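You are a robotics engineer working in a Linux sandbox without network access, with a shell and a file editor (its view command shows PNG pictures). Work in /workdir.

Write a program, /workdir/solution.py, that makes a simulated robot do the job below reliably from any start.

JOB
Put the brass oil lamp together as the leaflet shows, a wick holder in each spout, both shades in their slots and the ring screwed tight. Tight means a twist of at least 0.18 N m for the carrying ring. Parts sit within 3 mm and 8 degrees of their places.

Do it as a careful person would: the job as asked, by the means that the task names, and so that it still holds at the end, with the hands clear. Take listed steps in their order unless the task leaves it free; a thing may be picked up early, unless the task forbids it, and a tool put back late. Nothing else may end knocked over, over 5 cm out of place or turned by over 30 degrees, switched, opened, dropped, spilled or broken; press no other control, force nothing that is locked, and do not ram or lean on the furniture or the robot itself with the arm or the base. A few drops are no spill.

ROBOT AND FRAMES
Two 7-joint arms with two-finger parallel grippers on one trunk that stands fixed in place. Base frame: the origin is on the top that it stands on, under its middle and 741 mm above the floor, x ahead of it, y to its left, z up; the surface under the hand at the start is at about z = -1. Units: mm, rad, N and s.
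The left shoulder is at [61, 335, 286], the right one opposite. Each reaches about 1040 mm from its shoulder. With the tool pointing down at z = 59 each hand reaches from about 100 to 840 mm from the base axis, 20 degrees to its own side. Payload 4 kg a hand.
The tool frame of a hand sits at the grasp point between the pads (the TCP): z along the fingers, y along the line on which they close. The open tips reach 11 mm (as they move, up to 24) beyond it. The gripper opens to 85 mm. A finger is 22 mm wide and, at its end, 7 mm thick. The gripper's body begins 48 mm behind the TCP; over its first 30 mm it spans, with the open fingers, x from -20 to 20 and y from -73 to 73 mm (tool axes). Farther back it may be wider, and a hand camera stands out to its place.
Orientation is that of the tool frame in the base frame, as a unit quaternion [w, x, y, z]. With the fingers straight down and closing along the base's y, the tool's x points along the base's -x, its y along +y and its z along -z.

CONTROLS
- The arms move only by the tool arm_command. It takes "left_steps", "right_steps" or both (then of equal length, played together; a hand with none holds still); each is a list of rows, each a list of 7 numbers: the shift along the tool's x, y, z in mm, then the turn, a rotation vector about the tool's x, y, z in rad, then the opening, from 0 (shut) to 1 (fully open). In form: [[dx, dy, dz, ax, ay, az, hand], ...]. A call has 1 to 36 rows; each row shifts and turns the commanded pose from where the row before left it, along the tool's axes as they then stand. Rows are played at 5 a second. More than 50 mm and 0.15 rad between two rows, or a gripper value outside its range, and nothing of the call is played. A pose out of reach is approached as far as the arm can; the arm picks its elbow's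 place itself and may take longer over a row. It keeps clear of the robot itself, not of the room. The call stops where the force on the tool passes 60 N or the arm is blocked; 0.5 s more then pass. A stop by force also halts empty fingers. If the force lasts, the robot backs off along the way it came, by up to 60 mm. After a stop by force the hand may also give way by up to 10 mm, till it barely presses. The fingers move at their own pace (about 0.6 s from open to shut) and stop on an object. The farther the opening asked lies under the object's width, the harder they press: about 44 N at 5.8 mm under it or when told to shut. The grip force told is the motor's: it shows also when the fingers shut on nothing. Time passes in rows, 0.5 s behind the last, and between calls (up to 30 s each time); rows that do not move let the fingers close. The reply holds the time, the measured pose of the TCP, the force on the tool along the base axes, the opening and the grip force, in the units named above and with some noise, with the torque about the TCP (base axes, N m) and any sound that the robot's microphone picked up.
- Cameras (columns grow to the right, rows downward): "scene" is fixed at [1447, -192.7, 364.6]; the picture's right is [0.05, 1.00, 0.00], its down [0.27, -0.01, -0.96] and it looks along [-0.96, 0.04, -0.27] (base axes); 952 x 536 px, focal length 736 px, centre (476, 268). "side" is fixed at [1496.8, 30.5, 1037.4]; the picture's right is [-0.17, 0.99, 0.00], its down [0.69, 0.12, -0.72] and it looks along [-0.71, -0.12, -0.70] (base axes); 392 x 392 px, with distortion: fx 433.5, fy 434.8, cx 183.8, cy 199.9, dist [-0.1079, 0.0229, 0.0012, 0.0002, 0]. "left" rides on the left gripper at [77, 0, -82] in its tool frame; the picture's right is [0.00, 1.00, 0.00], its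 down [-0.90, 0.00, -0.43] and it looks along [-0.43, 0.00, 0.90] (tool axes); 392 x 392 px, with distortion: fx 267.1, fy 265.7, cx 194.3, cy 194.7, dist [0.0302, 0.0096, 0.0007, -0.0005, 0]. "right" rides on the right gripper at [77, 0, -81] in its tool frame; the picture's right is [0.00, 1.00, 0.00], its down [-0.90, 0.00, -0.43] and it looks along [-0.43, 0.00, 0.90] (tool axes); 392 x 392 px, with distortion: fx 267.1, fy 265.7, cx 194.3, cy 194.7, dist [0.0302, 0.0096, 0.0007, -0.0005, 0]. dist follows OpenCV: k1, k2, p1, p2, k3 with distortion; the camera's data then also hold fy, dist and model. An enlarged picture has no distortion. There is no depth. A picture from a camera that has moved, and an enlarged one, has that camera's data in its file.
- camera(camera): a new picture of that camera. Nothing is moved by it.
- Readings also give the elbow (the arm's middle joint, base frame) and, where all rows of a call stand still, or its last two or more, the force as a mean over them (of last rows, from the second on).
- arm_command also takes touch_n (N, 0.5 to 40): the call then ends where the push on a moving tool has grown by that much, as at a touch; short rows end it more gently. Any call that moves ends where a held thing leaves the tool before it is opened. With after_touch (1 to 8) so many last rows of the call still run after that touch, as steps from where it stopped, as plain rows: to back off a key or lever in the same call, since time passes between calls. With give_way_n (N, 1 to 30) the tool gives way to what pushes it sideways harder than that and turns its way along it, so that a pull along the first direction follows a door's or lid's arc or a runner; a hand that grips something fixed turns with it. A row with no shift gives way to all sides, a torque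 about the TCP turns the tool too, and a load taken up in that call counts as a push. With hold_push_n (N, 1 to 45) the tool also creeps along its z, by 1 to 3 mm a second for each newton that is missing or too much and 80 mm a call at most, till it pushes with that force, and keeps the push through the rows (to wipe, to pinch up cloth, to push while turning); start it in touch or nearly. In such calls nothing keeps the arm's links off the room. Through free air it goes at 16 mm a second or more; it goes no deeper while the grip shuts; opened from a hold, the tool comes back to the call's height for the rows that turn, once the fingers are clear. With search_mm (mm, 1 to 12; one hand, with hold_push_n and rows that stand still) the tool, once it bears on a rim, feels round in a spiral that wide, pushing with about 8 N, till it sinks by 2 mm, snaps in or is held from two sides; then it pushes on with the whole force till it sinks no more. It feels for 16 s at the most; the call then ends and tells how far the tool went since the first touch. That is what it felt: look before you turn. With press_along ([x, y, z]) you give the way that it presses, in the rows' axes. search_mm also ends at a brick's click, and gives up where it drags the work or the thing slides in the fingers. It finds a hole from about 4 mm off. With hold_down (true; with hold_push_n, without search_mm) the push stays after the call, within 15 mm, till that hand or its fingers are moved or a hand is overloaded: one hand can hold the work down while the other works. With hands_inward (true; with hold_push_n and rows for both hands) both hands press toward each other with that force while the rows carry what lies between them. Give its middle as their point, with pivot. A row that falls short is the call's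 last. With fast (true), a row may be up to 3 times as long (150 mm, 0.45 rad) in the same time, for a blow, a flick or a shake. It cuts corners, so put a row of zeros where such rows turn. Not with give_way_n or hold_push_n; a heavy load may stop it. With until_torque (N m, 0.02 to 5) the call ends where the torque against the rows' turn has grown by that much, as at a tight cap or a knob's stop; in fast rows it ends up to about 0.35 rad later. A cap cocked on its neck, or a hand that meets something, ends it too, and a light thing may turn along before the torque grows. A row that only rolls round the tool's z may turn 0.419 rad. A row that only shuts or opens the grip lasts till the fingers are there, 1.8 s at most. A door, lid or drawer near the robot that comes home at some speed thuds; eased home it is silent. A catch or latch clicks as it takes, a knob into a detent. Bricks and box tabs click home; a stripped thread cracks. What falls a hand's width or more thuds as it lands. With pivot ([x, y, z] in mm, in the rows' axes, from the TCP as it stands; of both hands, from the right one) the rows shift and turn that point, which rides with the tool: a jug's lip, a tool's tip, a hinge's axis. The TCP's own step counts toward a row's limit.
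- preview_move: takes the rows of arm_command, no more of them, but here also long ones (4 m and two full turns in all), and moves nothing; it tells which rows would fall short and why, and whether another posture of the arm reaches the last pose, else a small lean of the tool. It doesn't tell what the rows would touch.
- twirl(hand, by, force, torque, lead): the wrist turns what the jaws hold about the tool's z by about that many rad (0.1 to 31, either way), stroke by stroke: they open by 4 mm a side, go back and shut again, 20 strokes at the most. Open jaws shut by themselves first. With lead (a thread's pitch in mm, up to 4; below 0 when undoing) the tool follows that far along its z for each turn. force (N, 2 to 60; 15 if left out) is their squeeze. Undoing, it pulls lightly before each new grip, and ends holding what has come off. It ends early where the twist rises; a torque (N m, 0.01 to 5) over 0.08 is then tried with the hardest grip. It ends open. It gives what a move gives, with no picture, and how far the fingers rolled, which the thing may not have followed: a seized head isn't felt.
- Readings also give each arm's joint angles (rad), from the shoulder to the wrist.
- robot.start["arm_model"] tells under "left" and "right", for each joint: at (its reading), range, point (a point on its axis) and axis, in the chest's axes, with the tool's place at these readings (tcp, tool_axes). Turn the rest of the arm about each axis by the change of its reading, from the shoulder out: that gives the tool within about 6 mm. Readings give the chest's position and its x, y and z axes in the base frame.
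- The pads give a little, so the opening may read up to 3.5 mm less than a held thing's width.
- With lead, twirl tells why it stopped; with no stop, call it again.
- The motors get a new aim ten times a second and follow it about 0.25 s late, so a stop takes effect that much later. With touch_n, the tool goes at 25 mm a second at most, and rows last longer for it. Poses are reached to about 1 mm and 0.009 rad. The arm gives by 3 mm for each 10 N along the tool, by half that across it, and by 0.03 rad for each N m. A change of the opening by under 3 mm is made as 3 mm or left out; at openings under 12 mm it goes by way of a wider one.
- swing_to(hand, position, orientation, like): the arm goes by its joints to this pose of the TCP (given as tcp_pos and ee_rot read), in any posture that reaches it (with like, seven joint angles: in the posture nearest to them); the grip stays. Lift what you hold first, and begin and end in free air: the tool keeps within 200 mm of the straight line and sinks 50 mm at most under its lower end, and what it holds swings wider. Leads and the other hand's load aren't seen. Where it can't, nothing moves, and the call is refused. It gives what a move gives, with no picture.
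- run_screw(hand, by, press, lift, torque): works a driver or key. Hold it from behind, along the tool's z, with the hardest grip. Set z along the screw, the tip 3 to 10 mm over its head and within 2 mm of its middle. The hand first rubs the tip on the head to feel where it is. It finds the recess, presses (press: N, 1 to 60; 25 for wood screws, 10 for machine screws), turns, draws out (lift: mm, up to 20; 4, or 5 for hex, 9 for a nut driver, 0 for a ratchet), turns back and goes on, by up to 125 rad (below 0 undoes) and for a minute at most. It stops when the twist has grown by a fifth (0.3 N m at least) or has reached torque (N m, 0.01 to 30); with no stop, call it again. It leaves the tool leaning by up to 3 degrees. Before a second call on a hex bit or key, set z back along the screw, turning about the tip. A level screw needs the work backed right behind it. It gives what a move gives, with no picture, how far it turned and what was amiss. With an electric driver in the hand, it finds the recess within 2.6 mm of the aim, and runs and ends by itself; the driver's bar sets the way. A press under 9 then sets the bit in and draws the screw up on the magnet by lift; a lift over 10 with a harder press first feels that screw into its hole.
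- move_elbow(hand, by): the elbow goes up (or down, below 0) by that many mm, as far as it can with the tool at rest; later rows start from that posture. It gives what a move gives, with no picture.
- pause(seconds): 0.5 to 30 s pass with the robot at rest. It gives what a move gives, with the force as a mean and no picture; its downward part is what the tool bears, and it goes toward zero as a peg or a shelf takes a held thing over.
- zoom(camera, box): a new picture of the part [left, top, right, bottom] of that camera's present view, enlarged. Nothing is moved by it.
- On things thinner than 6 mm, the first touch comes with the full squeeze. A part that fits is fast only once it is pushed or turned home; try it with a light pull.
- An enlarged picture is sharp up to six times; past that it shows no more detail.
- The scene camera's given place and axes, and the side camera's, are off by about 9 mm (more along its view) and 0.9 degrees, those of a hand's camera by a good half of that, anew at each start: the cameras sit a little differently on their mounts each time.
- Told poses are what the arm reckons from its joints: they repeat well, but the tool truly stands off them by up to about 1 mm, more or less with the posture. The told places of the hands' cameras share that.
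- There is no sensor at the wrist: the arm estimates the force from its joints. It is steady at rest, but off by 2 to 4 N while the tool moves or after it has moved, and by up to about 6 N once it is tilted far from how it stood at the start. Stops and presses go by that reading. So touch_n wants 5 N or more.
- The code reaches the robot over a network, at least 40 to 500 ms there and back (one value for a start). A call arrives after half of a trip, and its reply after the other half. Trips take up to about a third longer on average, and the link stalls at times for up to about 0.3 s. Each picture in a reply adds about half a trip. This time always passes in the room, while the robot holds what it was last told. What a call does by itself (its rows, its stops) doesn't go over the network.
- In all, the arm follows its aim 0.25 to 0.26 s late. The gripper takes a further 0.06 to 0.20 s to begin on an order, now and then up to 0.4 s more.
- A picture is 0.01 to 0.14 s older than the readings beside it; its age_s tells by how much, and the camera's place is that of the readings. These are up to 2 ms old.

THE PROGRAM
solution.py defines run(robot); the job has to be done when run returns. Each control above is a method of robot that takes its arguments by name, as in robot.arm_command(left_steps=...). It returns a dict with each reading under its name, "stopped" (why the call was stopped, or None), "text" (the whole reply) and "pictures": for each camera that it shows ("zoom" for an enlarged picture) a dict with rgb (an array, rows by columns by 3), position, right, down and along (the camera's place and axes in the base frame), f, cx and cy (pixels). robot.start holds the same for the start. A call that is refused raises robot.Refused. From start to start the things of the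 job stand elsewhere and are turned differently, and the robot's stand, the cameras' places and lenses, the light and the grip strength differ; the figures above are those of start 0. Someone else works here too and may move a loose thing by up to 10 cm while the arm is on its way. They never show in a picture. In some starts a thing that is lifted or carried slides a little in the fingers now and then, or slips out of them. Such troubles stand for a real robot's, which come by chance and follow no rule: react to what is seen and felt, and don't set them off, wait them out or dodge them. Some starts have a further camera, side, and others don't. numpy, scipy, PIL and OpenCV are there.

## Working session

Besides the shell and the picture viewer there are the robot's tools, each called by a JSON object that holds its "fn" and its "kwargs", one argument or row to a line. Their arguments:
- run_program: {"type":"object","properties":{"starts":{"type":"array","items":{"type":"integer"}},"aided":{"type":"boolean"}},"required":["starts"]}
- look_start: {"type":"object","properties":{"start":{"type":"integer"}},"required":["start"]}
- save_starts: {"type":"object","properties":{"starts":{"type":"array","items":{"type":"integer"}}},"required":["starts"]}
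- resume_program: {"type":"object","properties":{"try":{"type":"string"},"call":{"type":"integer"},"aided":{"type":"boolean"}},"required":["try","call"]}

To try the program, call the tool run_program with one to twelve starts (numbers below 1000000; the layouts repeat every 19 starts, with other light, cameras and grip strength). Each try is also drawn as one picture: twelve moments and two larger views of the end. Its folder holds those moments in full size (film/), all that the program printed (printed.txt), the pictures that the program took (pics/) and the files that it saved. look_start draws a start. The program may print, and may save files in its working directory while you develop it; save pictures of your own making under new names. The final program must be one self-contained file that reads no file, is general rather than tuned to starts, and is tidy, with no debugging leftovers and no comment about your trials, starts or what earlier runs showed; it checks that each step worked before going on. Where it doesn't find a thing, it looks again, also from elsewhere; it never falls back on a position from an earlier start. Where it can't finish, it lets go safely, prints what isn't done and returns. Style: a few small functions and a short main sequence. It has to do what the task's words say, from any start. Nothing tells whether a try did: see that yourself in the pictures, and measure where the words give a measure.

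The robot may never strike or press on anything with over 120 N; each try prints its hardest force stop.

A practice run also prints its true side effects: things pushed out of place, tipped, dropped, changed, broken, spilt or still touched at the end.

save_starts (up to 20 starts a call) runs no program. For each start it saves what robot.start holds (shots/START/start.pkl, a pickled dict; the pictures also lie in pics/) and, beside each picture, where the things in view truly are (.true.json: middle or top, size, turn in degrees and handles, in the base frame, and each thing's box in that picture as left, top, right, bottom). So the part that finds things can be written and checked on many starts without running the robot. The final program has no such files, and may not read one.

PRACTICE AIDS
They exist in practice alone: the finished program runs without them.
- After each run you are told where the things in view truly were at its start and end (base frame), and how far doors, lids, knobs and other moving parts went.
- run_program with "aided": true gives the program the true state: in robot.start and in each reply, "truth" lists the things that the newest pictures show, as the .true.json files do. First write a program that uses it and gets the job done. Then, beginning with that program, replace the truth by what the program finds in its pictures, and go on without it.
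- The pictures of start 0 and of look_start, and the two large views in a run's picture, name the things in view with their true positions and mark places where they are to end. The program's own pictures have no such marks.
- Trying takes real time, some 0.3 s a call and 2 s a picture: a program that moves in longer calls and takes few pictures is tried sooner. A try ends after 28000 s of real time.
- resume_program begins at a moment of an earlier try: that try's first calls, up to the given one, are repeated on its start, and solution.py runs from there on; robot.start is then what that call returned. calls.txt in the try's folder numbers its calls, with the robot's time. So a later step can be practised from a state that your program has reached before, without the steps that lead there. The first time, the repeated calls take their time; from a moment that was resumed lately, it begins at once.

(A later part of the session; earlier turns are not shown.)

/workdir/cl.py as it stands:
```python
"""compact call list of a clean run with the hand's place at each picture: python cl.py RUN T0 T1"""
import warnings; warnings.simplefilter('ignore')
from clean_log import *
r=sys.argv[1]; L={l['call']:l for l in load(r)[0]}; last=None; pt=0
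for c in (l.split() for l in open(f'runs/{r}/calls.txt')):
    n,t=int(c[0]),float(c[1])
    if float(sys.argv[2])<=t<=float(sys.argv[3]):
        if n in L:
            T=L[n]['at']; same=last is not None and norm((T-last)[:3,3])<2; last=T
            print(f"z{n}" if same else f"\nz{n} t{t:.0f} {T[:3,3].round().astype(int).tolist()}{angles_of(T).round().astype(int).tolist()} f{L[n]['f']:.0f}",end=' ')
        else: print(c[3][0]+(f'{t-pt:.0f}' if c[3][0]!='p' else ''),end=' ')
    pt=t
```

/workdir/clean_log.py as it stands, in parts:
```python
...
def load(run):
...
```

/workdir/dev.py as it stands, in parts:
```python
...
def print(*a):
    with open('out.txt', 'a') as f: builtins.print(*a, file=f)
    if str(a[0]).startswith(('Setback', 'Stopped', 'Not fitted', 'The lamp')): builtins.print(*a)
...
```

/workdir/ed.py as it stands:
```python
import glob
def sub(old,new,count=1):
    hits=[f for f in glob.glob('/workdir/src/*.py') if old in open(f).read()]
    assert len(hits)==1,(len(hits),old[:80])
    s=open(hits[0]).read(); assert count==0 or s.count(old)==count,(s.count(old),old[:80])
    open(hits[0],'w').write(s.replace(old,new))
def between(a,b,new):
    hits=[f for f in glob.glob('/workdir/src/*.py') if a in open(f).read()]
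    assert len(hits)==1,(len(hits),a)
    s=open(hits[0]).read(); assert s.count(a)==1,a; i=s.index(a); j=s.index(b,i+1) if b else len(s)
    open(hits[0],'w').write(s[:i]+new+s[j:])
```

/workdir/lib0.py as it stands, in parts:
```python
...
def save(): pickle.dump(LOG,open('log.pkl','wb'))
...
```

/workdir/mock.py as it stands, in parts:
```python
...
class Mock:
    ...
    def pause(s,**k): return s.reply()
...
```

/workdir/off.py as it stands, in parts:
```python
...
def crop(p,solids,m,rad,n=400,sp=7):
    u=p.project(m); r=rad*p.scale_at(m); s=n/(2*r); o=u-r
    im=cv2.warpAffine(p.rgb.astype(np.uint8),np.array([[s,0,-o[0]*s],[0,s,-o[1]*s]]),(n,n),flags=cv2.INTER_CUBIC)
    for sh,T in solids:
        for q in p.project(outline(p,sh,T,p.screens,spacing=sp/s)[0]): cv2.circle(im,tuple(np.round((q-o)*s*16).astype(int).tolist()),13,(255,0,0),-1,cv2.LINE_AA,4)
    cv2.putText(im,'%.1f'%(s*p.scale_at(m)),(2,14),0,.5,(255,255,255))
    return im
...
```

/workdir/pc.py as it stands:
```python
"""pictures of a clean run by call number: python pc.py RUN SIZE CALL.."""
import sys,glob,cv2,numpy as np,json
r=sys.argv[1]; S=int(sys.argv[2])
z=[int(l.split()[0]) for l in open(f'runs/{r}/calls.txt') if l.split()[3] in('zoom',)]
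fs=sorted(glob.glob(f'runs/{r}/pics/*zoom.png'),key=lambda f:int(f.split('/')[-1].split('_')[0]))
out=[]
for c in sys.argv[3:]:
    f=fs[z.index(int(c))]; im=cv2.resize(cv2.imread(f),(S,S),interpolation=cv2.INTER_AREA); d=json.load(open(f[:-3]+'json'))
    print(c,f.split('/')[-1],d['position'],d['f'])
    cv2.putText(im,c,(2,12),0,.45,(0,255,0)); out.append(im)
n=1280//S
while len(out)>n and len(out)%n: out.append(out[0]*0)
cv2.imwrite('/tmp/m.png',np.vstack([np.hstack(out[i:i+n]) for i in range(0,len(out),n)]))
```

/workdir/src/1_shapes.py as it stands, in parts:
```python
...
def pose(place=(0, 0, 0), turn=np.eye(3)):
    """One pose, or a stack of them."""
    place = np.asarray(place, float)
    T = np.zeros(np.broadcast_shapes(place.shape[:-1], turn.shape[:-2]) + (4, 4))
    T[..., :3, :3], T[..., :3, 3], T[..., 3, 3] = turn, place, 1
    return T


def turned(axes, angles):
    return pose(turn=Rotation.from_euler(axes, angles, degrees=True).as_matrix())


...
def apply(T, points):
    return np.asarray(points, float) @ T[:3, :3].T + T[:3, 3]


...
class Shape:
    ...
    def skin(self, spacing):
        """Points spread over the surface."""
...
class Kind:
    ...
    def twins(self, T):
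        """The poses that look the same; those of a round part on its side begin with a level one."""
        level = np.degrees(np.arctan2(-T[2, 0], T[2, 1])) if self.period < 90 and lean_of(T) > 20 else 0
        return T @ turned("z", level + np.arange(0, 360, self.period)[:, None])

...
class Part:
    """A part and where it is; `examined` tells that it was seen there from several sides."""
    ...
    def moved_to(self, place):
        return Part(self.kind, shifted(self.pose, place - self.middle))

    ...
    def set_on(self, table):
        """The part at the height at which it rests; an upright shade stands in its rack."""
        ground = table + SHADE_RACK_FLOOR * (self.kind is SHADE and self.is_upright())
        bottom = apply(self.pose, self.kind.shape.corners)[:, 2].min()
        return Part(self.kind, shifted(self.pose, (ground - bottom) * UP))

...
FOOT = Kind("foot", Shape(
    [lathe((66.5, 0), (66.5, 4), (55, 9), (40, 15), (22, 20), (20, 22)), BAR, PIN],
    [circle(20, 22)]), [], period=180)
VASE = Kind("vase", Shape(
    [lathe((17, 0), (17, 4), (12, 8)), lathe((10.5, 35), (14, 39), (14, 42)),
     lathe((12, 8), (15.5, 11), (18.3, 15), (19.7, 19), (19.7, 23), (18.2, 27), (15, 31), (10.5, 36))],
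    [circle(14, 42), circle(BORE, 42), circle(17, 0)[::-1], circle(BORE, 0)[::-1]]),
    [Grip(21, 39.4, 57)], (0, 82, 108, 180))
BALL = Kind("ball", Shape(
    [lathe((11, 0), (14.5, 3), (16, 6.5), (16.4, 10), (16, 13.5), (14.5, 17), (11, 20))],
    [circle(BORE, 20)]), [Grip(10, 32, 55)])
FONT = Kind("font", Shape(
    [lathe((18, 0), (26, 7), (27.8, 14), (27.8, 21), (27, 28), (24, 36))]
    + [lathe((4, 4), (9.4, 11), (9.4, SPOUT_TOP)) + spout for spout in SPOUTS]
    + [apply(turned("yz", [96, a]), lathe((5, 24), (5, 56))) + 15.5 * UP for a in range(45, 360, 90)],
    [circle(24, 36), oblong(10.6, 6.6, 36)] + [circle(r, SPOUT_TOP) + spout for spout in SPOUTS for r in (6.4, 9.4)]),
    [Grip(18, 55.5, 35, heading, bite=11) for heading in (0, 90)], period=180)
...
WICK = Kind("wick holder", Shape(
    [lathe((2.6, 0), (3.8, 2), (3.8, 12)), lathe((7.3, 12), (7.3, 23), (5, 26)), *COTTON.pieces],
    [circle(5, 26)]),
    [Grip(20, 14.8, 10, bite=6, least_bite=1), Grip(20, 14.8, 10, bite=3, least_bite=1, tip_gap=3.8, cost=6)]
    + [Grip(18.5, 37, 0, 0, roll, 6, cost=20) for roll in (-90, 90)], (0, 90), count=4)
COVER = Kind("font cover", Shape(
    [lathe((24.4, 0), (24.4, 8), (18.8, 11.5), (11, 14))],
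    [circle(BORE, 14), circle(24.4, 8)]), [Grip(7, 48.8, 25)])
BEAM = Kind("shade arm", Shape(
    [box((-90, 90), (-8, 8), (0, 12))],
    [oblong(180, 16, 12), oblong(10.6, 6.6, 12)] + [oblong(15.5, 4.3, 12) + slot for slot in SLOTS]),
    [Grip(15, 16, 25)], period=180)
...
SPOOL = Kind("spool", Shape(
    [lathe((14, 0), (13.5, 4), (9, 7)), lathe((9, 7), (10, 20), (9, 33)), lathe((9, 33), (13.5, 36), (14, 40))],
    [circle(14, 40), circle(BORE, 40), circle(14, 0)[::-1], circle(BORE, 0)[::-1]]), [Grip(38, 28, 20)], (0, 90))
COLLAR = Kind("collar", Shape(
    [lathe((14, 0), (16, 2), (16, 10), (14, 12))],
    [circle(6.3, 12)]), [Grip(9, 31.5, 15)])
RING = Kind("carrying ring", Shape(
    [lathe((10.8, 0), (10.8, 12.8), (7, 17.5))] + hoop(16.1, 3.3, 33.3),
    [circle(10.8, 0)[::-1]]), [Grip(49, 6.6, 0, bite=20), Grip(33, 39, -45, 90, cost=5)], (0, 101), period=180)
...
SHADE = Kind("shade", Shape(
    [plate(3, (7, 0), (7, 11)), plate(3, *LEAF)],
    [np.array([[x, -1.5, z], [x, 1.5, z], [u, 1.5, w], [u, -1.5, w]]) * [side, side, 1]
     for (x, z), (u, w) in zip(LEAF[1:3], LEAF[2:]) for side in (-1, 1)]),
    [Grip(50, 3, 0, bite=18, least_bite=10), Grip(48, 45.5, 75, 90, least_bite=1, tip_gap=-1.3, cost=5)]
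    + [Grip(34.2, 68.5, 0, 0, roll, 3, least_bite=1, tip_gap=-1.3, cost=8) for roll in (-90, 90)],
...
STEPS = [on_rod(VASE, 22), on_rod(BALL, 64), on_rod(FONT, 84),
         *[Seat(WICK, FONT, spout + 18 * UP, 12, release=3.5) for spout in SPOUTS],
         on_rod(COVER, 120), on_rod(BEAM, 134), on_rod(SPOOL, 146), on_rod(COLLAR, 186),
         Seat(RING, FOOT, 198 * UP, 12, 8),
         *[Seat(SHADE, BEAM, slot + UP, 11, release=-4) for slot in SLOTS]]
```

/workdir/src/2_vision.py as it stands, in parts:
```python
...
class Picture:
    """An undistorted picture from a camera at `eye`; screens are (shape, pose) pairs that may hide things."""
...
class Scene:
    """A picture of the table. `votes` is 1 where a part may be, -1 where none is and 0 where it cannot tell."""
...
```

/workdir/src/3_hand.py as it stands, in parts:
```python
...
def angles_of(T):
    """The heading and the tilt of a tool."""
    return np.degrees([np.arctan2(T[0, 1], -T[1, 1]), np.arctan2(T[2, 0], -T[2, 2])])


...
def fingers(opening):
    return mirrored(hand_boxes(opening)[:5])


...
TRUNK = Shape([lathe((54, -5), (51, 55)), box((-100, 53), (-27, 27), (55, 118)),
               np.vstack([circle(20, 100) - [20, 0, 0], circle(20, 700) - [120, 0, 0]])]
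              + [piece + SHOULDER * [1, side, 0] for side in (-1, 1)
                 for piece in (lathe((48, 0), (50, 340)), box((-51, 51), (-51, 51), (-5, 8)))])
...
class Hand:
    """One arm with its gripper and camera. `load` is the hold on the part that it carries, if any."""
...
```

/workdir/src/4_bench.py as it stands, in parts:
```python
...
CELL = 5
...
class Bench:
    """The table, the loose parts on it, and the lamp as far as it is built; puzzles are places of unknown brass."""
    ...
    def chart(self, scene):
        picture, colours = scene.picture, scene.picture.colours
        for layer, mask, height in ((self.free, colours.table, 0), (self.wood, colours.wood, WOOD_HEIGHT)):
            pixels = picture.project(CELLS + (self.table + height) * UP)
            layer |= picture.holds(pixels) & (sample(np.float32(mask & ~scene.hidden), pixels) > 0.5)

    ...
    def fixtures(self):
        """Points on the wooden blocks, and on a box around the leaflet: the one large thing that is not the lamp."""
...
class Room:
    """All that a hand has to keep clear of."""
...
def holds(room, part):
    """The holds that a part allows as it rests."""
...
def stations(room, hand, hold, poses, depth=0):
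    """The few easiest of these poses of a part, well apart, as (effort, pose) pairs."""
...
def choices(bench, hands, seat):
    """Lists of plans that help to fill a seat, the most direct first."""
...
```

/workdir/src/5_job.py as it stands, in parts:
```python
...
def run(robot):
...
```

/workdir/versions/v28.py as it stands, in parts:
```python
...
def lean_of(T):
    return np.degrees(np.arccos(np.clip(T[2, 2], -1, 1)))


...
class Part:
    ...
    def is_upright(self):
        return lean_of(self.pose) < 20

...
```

```bash
cd /workdir; sed -n 128,162p runs/050_start134/calls.txt | tr '\n' ';'; python pc.py 050_start134 392 145 160 176; python - <<'EOF'
from PIL import Image
ims=[Image.open(f'/workdir/runs/050_start{s}/film.png').crop((0,600,1280,1000)) for s in (136,140)]
m=Image.new('RGB',(1280,800)); [m.paste(im,(0,400*i)) for i,im in enumerate(ims)]; m.save('/tmp/ends.png')
EOF
```

```text
128 189.9 s preview_move;129 191.3 s arm_command;130 196.4 s swing_to;131 196.6 s preview_move;132 196.8 s preview_move;133 197.0 s preview_move;134 199.5 s arm_command;135 199.6 s preview_move;136 201.4 s arm_command;137 201.6 s preview_move;138 204.1 s arm_command;139 204.2 s preview_move;140 206.1 s arm_command;141 206.2 s preview_move;142 208.2 s arm_command;143 208.3 s preview_move;144 210.1 s arm_command;145 210.2 s zoom;146 210.5 s preview_move;147 211.7 s arm_command;148 211.9 s preview_move;149 214.5 s arm_command;150 216.9 s arm_command;151 218.9 s arm_command;152 219.6 s preview_move;153 219.7 s preview_move;154 221.1 s arm_command;155 222.4 s arm_command;156 222.5 s preview_move;157 222.6 s preview_move;158 225.7 s arm_command;159 226.8 s arm_command;160 227.0 s zoom;161 227.4 s zoom;162 228.3 s zoom;145 170_zoom.png [59.5, -153.6, 177.3] 502.0
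160 187_zoom.png [59.9, -153.3, 468.5] 270.6
176 204_zoom.png [194.9, -293.3, 458.2] 1220.8
```

View /tmp/m.png

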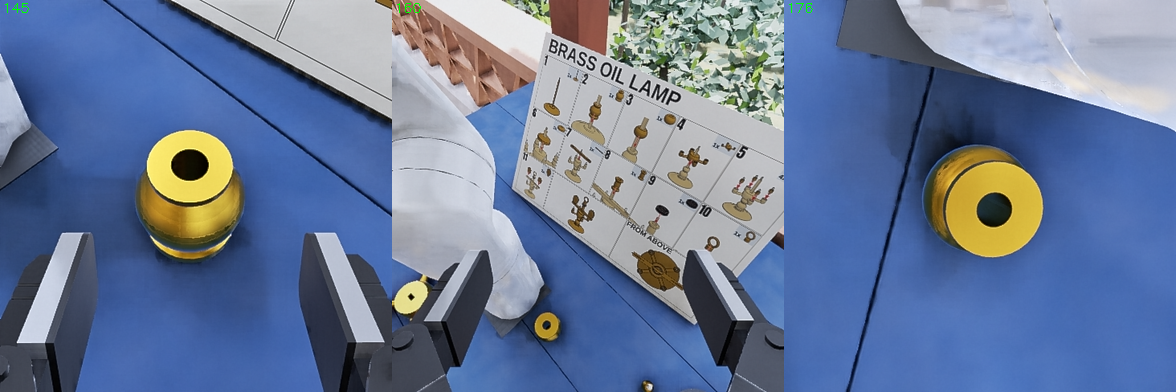

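View /tmp/ends.png

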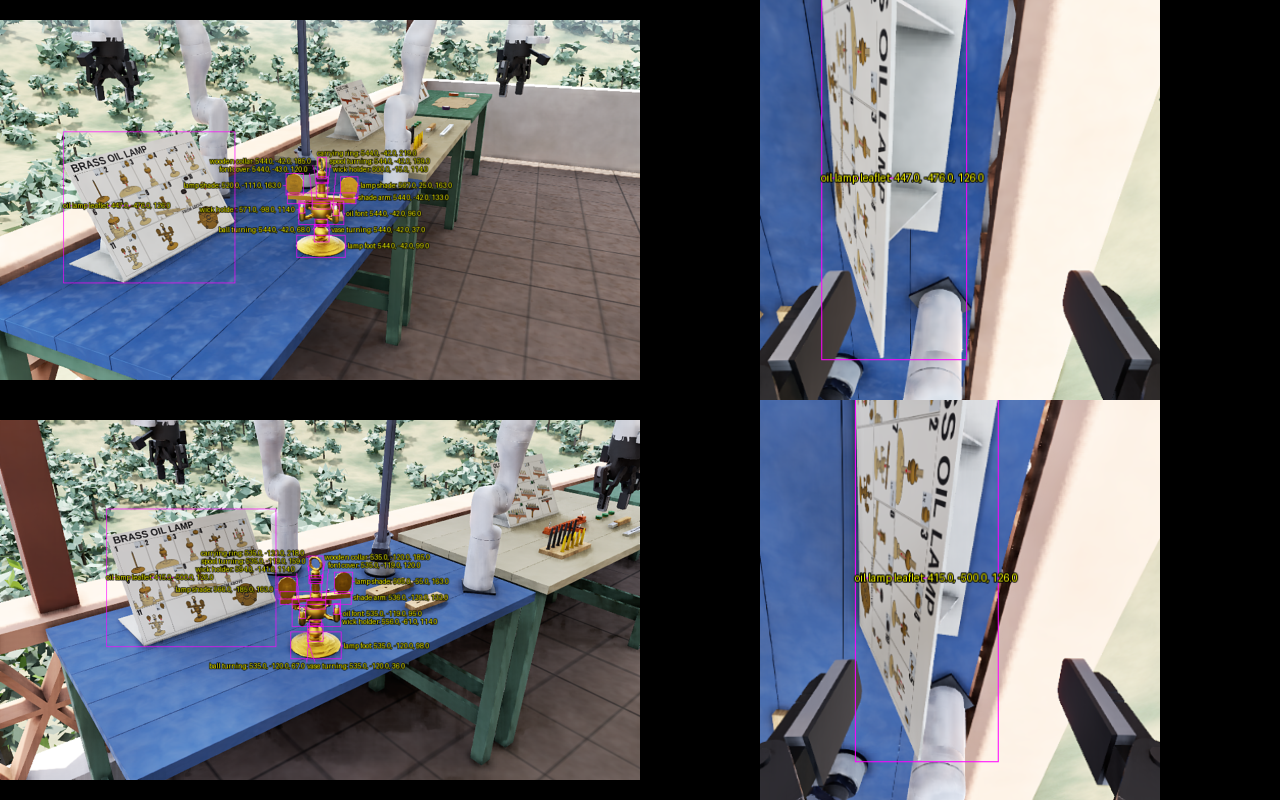

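```bash
cd /workdir; cat pc.py; cat > r134.py <<'EOF'
import sys, pickle, cv2, warnings, importlib, time
warnings.simplefilter('ignore')
import clean_log
L, mounts = clean_log.load('050_start134')
sys.path.insert(0, '/tmp')
import subprocess; subprocess.run('cat src/*.py > /tmp/cur.py', shell=True)
from cur import *
st = pickle.load(open('shots/1000/start.pkl', 'rb'))
class R: start = st
hands = [Hand(R, 'left'), Hand(R, 'right')]
told = hands[0].mount
def make(upto):
    b = Bench(); b.table = 0.0
    for l in L:
        if l['f'] < 280 and l['call'] <= upto:
            side = 'left' if l['at'][1, 3] > 0 or l['call'] == 160 else 'right'
            p = Picture(dict(l, rgb=cv2.imread(l['file'])[..., ::-1]), l['at'] @ mounts[side], [(fingers(85), l['at']), (TRUNK, pose())])
            b.chart(Scene(p, b.table))
    def P(kind, x, y, yaw=0, lean=0): return Part(kind, turned('z', yaw) @ turned('x', lean)).moved_to(np.array([x, y, 0.])).set_on(0)
    b.foot = P(FOOT, 171, -132, 90)
    b.loose = [P(VASE, 55, -239, 0, 180), P(BALL, 198, 316), P(FONT, 177, -419, -84), P(WICK, 78, -53), P(WICK, 191, 261), P(WICK, 165, -2), P(WICK, 7, -88),
               P(COVER, 286, -476), P(BEAM, 315, -223, -93), P(SHADE, 172, 85, 107), P(SHADE, 152, 154, 107), P(SPOOL, 244, 238), P(COLLAR, 279, -53), P(RING, 305, 317, -137, 101)]
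    return b
if __name__ == '__main__':
    ims = []
    for upto in (160, 400):
        b = make(upto); im = np.zeros(b.free.shape + (3,), np.uint8); im[b.free] = (160, 90, 40)
        for pts, c in ((b.fixtures(), (0, 0, 255)), (TRUNK.skin(10), (255, 255, 255)), (np.vstack([apply(p.pose, p.kind.shape.skin(5)) for p in b.loose + b.lamp]), (0, 255, 255))):
            ij = ((pts[:, :2] - [-300, -950]) / CELL).round().astype(int); im[ij[:, 0], ij[:, 1]] = c
        ims.append(cv2.resize(im[:160, 50:290], None, fx=2.5, fy=2.5, interpolation=cv2.INTER_NEAREST))
        t = time.time(); print([len(o) for o in choices(b, hands, STEPS[0])], round(time.time() - t))
        v = b.loose[0]; room = Room(b, v); H = list(holds(room, v)); print(len(H), 'holds')
        for h in H:
            for hand in hands:
                s = stations(room, hand, h, VASE.twins(v.pose))
                if s: print(hand.side, [(round(e, 1), angles_of(T @ h.tool).round().tolist()) for e, T in s])
    cv2.imwrite('/tmp/map.png', np.hstack(ims))
EOF
python r134.py; for s in 136 140; do python cl.py 050_start$s 1150 1400 | tail -4 | cut -c1-200; echo; done
```

```text
"""pictures of a clean run by call number: python pc.py RUN SIZE CALL.."""
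import sys,glob,cv2,numpy as np,json
r=sys.argv[1]; S=int(sys.argv[2])
z=[int(l.split()[0]) for l in open(f'runs/{r}/calls.txt') if l.split()[3] in('zoom',)]
fs=sorted(glob.glob(f'runs/{r}/pics/*zoom.png'),key=lambda f:int(f.split('/')[-1].split('_')[0]))
out=[]
for c in sys.argv[3:]:
    f=fs[z.index(int(c))]; im=cv2.resize(cv2.imread(f),(S,S),interpolation=cv2.INTER_AREA); d=json.load(open(f[:-3]+'json'))
    print(c,f.split('/')[-1],d['position'],d['f'])
    cv2.putText(im,c,(2,12),0,.45,(0,255,0)); out.append(im)
n=1280//S
while len(out)>n and len(out)%n: out.append(out[0]*0)
cv2.imwrite('/tmp/m.png',np.vstack([np.hstack(out[i:i+n]) for i in range(0,len(out),n)]))
[0, 0, 0] 115
9 holds
left [(np.float64(3.5), [120.0, -20.0]), (np.float64(3.7), [75.0, -20.0]), (np.float64(7.5), [30.0, -20.0])]
left [(np.float64(3.9), [135.0, -15.0]), (np.float64(4.6), [60.0, -15.0]), (np.float64(4.8), [105.0, -15.0])]
left [(np.float64(6.9), [135.0, -10.0]), (np.float64(7.1), [45.0, -10.0]), (np.float64(9.0), [90.0, -10.0])]
[0, 0, 0] 119
9 holds
left [(np.float64(3.5), [120.0, -20.0]), (np.float64(3.7), [75.0, -20.0]), (np.float64(7.5), [30.0, -20.0])]
left [(np.float64(3.9), [135.0, -15.0]), (np.float64(4.6), [60.0, -15.0]), (np.float64(4.8), [105.0, -15.0])]
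left [(np.float64(6.9), [135.0, -10.0]), (np.float64(7.1), [45.0, -10.0]), (np.float64(9.0), [90.0, -10.0])]
a1 a1 
z819 t1152 [625, 58, 361][-26, 15] f1049 z820 z821 z822 z823 z824 z825 p p a2 p a6 p p p a3 p a1 a1 
z838 t1175 [515, 85, 360][-28, 14] f1601 p p a3 p a1 a1 
z845 t1181 [427, -98, 360][-49, 15] f1597 s7 

z1097 t1363 [559, -175, 221][-66, 0] f492 z1098 p a1 a2 a2 
z1103 t1370 [564, -186, 187][-66, 1] f489 a1 p a2 
z1107 t1373 [564, -186, 262][-66, 1] f665 p p a3 p a3 a1 
z1114 t1381 [664, -122, 361][19, 15] f1099 z1115 z1116 z1117 z1118 z1119 z1120 s4 
```

View /tmp/map.png

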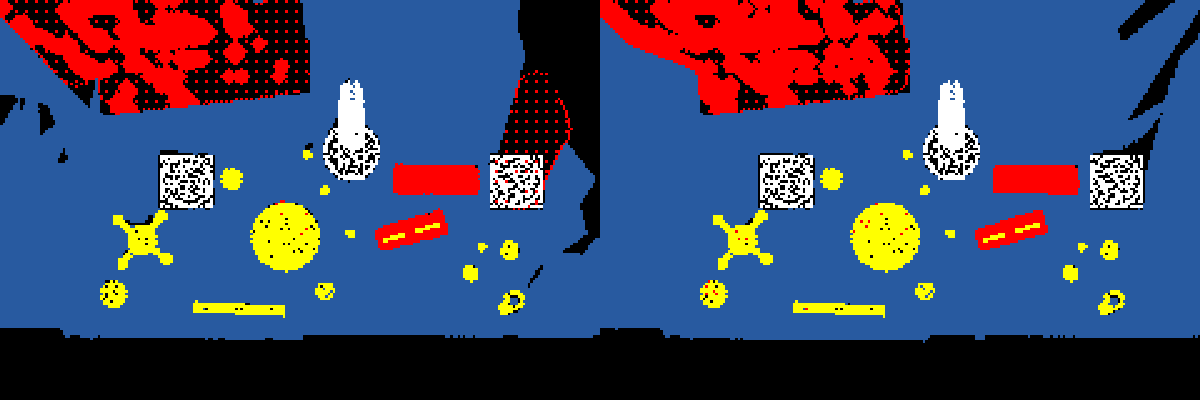

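```bash
cd /workdir; sed -n 140,222p src/1_shapes.py; python pc.py 050_start136 213 819 820 821 822 823 824 825 838 845 >/dev/null; cp /tmp/m.png /tmp/m1.png; python pc.py 050_start140 213 1114 1115 1116 1117 1118 1119 1120 > /dev/null; python -c "
import cv2,numpy as np; cv2.imwrite('/tmp/m.png',np.vstack([cv2.imread('/tmp/m1.png'),cv2.imread('/tmp/m.png')]))"
```

```text
class Grip:
    """A way to hold a part: where, how wide, at which tilt best and how deep; with a roll, by its two ends."""
    height: float
    width: float
    tilt: float
    heading: float = 0
    roll: float = 0
    bite: float = 15
    least_bite: float = 3
    tip_gap: float = 0.7
    cost: float = 0


@dataclass(eq=False)
class Kind:
    """A sort of part; it may rest at any of its leans, and looks the same again after `period` degrees."""
    name: str
    shape: Shape
    grips: list
    leans: tuple = (0,)
    period: int = 15
    count: int = 1

    def twins(self, T):
        """The poses that look the same; those of a round part on its side begin with a level one."""
        level = np.degrees(np.arctan2(-T[2, 0], T[2, 1])) if self.period < 90 and lean_of(T) > 20 else 0
        return T @ turned("z", level + np.arange(0, 360, self.period)[:, None])

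    def resting(self, lean, table):
        """The poses in which the part can rest above the origin at this lean."""
        yaws = np.arange(0, 360 if lean % 180 else self.period, 5 if self.shape.radius > 50 else 15)
        return turned("z", yaws[:, None]) @ Part(self, turned("x", lean)).set_on(table).pose


@dataclass(eq=False)
class Part:
    """A part and where it is; `examined` tells that it was seen there from several sides."""
    kind: Kind
    pose: np.ndarray
    examined: bool = False

    @property
    def middle(self):
        return apply(self.pose, self.kind.shape.middle)

    @property
    def solid(self):
        return self.kind.shape, self.pose

    def is_upright(self):
        return lean_of(self.pose) < 20

    def is_on_edge(self):
        return self.kind is BEAM_ON_EDGE or self.kind is SHADE and not self.is_upright() and abs(self.pose[2, 1]) < 0.5

    def moved_to(self, place):
        return Part(self.kind, shifted(self.pose, place - self.middle))

    def plain(self):
        """The same part, told as upright where it looks the same as an upright one."""
        kind = BEAM_ON_EDGE if self.kind is BEAM and abs(self.pose[2, 1]) > 0.7 else self.kind
        if kind is BEAM_ON_EDGE or kind in (BALL, BEAM, SPOOL, COLLAR) and lean_of(self.pose) > 160:
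            return Part(kind, turned("z", yaw_of(self.pose))).moved_to(self.middle)
        return self

    def set_on(self, table):
        """The part at the height at which it rests; an upright shade stands in its rack."""
        ground = table + SHADE_RACK_FLOOR * (self.kind is SHADE and self.is_upright())
        bottom = apply(self.pose, self.kind.shape.corners)[:, 2].min()
        return Part(self.kind, shifted(self.pose, (ground - bottom) * UP))

    def settled(self, table):
        """The same, unless the part lies on top of something."""
        return self.set_on(table) if abs(self.set_on(table).pose - self.pose).max() < 5 else self


@dataclass(eq=False)
class Seat:
    """Where a part belongs on the part that carries it.

    It slides down by `depth` to get there, has nothing to catch on in the last `leeway` of that,
    and is let go `release` above its place (below 0: when it touches).
    """
```

View /tmp/m.png

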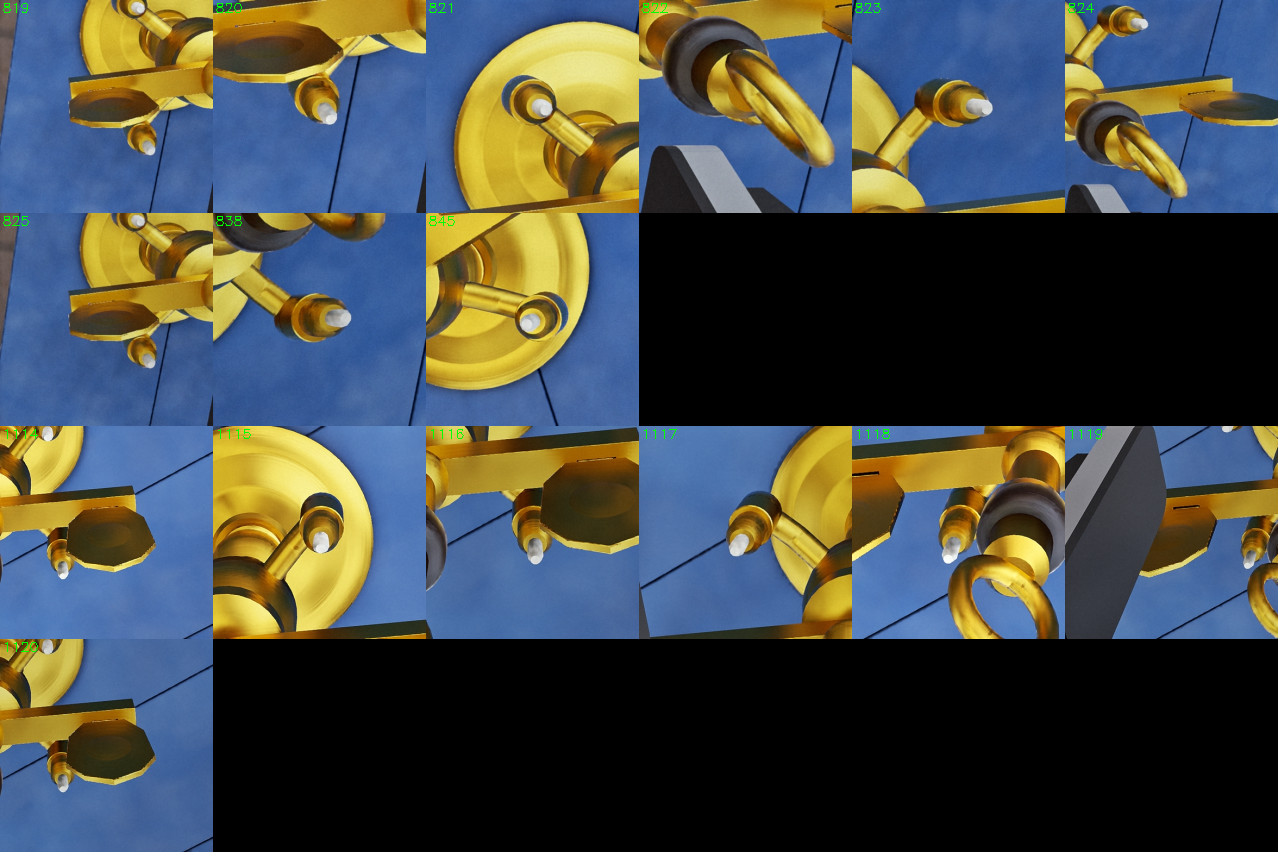

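```bash
cd /workdir; cat src/*.py | cmp - versions/v28.py; python - <<'EOF'
from ed import sub
sub('''    around = room.points[[] if part.is_upright() else room.tree.query_ball_point(part.middle, 70)]
''','''    around = room.points[room.tree.query_ball_point(part.middle, 70) if 20 < lean_of(part.pose) < 160 else []]
''')
EOF
sed -i 's/for upto in (160, 400)/for upto in (400,)/' r134.py; time python r134.py | sed 's/np.float64//g' | cut -c1-160
```

```text
[0, 0, 260] 144
26 holds
left [((7.2), [-90.0, 30.0])]
left [((2.8), [-90.0, 35.0])]
right [((6.6), [-90.0, 35.0])]
left [((2.5), [-105.0, 40.0]), ((13.1), [-165.0, 40.0])]
right [((5.0), [-105.0, 40.0])]
left [((2.8), [-105.0, 45.0]), ((7.2), [-165.0, 45.0])]
right [((4.7), [-105.0, 45.0]), ((12.7), [-165.0, 45.0])]
left [((3.3), [-105.0, 50.0]), ((6.2), [-165.0, 50.0])]
right [((4.7), [-105.0, 50.0]), ((8.6), [-165.0, 50.0])]
left [((4.3), [-105.0, 55.0]), ((6.5), [-165.0, 55.0])]
right [((5.1), [-105.0, 55.0]), ((8.2), [-165.0, 55.0])]
left [((6.7), [-105.0, 60.0]), ((11.0), [-165.0, 60.0])]
right [((6.7), [-105.0, 60.0]), ((12.4), [-165.0, 60.0])]
left [((6.0), [90.0, -45.0]), ((8.8), [15.0, -45.0])]
right [((3.8), [90.0, -45.0]), ((13.1), [15.0, -45.0])]
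left [((4.2), [75.0, -40.0]), ((13.0), [15.0, -40.0])]
right [((3.3), [90.0, -40.0])]
left [((3.5), [75.0, -35.0])]
right [((4.0), [90.0, -35.0])]
left [((3.5), [75.0, -30.0])]
left [((3.5), [75.0, -25.0]), ((3.6), [105.0, -25.0])]
left [((3.7), [120.0, -20.0]), ((3.8), [75.0, -20.0]), ((7.4), [45.0, -20.0])]
left [((4.0), [135.0, -15.0]), ((4.6), [45.0, -15.0]), ((4.9), [105.0, -15.0]), ((4.9), [75.0, -15.0])]
left [((6.3), [135.0, -10.0]), ((6.6), [45.0, -10.0]), ((9.4), [90.0, -10.0])]
real	2m27.676s
user	2m27.679s
sys	0m0.082s
```

```bash
cd /workdir; cat src/*.py > versions/v29.py; diff versions/v28.py versions/v29.py; awk 'length>120' versions/v29.py | wc -l; nproc; cat > shim.py <<'EOF'


_run = run


class Shim:
    def __init__(self, robot):
        self.robot = robot
        pictures = {side: robot.camera(camera=side)["pictures"][side] for side in ("left", "right")}
        self.start = dict(robot.pause(seconds=0.5), pictures=pictures)

    def __getattr__(self, name):
        return getattr(self.robot, name)


def run(robot):
    _run(Shim(robot))
EOF
cat src/*.py shim.py > solution.py; python -c "import solution"
```

```text
1138c1138
<     around = room.points[[] if part.is_upright() else room.tree.query_ball_point(part.middle, 70)]
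---
>     around = room.points[room.tree.query_ball_point(part.middle, 70) if 20 < lean_of(part.pose) < 160 else []]
0
2
```

{"fn": "resume_program", "kwargs": {
  "try": "050_start134",
  "call": 159
}}

```text
start 134: the program ran to its end; ended at 1490 s after 995 calls; force stops 0; side effects: none; picture: runs/051_start134/film.png
truly, at the start (base frame, mm): lamp foot middle [171.0, -132.0, 105.0], turned 90.0 degrees; vase turning middle [-2.0, -217.0, 21.0], turned -51.0 degrees; ball turning middle [198.0, 316.0, 10.0], turned 62.0 degrees; oil font middle [177.0, -419.0, 18.0], turned -84.0 degrees; wick holder middle [78.0, -53.0, 18.0], turned -162.0 degrees; wick holder middle [191.0, 261.0, 18.0], turned -110.0 degrees; wick holder middle [165.0, -2.0, 18.0], turned -158.0 degrees; wick holder middle [7.0, -88.0, 18.0], turned -37.0 degrees; font cover middle [286.0, -476.0, 7.0], turned 133.0 degrees; shade arm middle [315.0, -223.0, 6.0], turned -93.0 degrees; lamp shade middle [172.0, 85.0, 39.0], turned 107.0 degrees; lamp shade middle [152.0, 154.0, 39.0], turned 107.0 degrees; spool turning middle [244.0, 238.0, 20.0], turned 154.0 degrees; wooden collar middle [279.0, -53.0, 6.0], turned 21.0 degrees; carrying ring middle [305.0, 317.0, 8.0], turned -137.0 degrees
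truly, at the end (base frame, mm): lamp foot middle [170.0, -133.0, 105.0], turned 90.0 degrees; vase turning middle [169.0, -133.0, 43.0], turned -43.0 degrees; ball turning middle [169.0, -133.0, 74.0], turned 45.0 degrees; oil font middle [170.0, -133.0, 102.0], turned -91.0 degrees; wick holder middle [213.0, -178.0, 120.0], turned -166.0 degrees; wick holder middle [214.0, -90.0, 120.0], turned -85.0 degrees; wick holder middle [125.0, -176.0, 120.0], turned -141.0 degrees; wick holder middle [127.0, -88.0, 120.0], turned 9.0 degrees; font cover middle [171.0, -133.0, 126.0], turned 117.0 degrees; shade arm middle [170.0, -133.0, 139.0], turned -89.0 degrees; lamp shade middle [170.0, -62.0, 169.0], turned 91.0 degrees; lamp shade middle [171.0, -206.0, 169.0], turned 90.0 degrees; spool turning middle [171.0, -133.0, 165.0], turned -177.0 degrees; wooden collar middle [170.0, -133.0, 191.0], turned 5.0 degrees; carrying ring middle [170.0, -133.0, 225.0], turned -130.0 degrees
Setback: the carrying ring is not in the hand.
The lamp is put together.
```

```bash
cd /workdir; cp versions/v29.py solution.py; python cl.py 050_start140 640 1010 | cut -c1-150 | awk '{print}' | head -70
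```

```text
a3 p a2 p p a2 p a2 a1 
z534 t649 [460, -11, 359][50, 46] f271 p p a2 p a2 p a2 a1 
z543 t656 [645, 32, 359][-27, 15] f1314 p p a3 p a1 a1 
z550 t661 [487, 157, 360][-22, 15] f1221 p p a3 p a1 a1 
z557 t666 [399, -24, 360][-47, 15] f1238 p p p a3 p a2 p a2 p a1 
z568 t686 [459, -12, 72][50, 44] f543 p a1 p a3 p a2 p p a2 p a2 a1 
z581 t698 [462, -11, 360][50, 45] f271 s7 p a3 
z585 t707 [401, 195, 381][-24, 17] f271 z586 p a3 
z589 t712 [192, 96, 381][62, -10] f271 z590 z591 z592 z593 s7 p a2 
z597 t721 [291, -459, 381][-12, 14] f271 p a3 
z600 t724 [612, -299, 380][25, 22] f271 z601 p a3 
z604 t728 [426, -52, 381][-17, 28] f271 p a2 
z607 t731 [173, -262, 382][-11, -9] f271 z608 z609 p p a2 p a2 p a2 a1 
z618 t741 [645, 29, 362][31, 15] f1298 p p a3 p a1 a1 
z625 t745 [488, 156, 361][49, 14] f1276 p p a2 p a1 a1 
z632 t750 [399, -27, 361][42, 15] f1183 s17 p p p a3 p a2 p a2 p a1 
z644 t775 [559, 82, 79][50, -40] f548 p a1 p a2 a1 a2 p p a2 p a2 a1 p p a3 a2 
z661 t792 [524, 5, 359][22, -4] f271 z662 z663 z664 z665 z666 p p a3 p a1 a1 
z673 t802 [646, -5, 360][-29, 15] f1313 p p a3 p a1 a1 
z680 t806 [488, 122, 361][-26, 15] f1218 p p a3 p a1 a1 
z687 t811 [400, -60, 360][-49, 15] f1242 p p p a2 p a2 p a2 m2 p a1 
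z699 t850 [542, 21, 74][-133, 45] f516 p a1 p a3 a1 a2 a1 p p a2 p a1 a2 
z713 t865 [541, 23, 359][-134, 46] f271 z714 z715 z716 z717 z718 p p a2 p a2 p a2 a1 
z727 t875 [676, 60, 360][-24, 15] f1316 p p a3 p a1 a1 
z734 t879 [517, 186, 360][-17, 15] f1224 p p a3 p a1 a1 
z741 t884 [428, 4, 359][-42, 15] f1236 p p p a2 p a2 p a1 p a2 p a1 
z754 t904 [556, 126, 77][82, -40] f543 p a2 p a3 a1 a3 p p a2 p a2 p a1 p a2 p a1 
z772 t924 [473, -112, 273][-20, 50] f745 z773 p a3 a3 a2 a2 a2 p a2 
z782 t940 [484, -101, 235][-20, 49] f849 z783 z784 z785 z786 p p a3 s6 p p p a2 p a2 p a2 p a4 p a1 
z803 t965 [104, 193, 78][105, 40] f619 p a1 p a3 a1 a2 p p a2 p a3 p a2 
z817 t980 [522, -164, 253][69, 40] f940 z818 p a3 a1 a3 a2 a1 p a2 
z827 t993 [521, -166, 264][69, 40] f1039 p p a3 
```

```bash
cd /workdir; python cl.py 050_start140 585 648 | cut -c1-150; echo; python pc.py 050_start140 256 543 568 644 673 699 727 754 772 > /dev/null
```

```text
p a2 p a3 a2 a2 p p a2 a1 p p a3 a1 
z487 t602 [431, -82, 360][-17, 20] f271 z488 z489 p p a2 p a2 a1 
z496 t609 [648, 34, 360][-27, 15] f1316 p p a3 p a1 a1 
z503 t614 [489, 161, 360][-21, 15] f1222 p p a2 p a1 a1 
z510 t618 [401, -23, 360][-46, 15] f1242 p p p a3 p a2 p a2 p a1 
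z521 t637 [460, -13, 72][50, 45] f544 p a1 p a3 p a2 p p a2 p a2 
```

View /tmp/m.png

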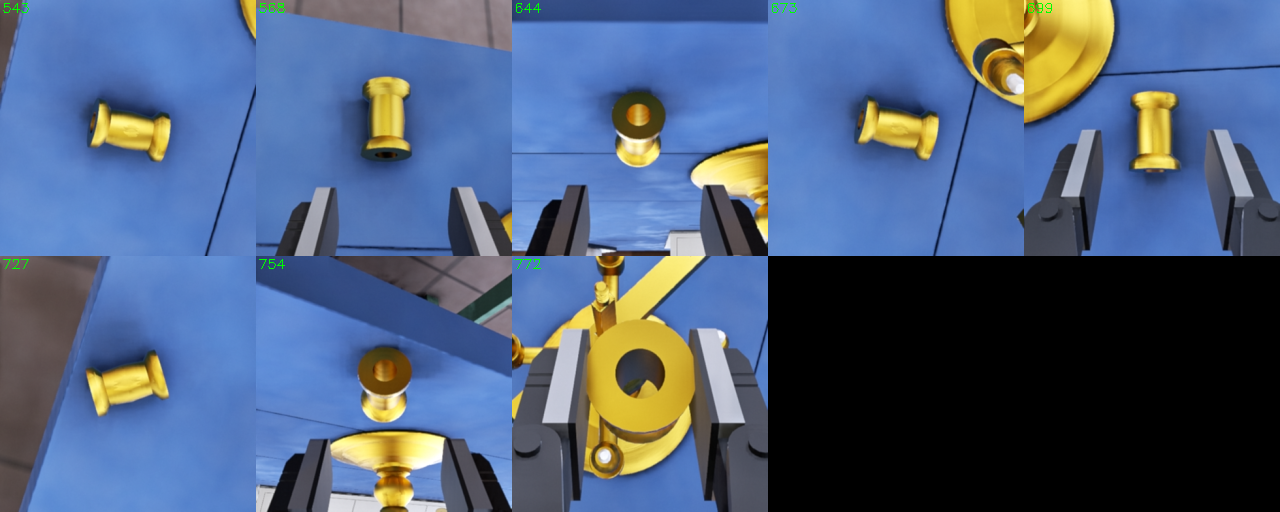

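```bash
cd /workdir; cat src/*.py | cmp - solution.py && cmp solution.py versions/v29.py && echo clean
```

```text
clean
```

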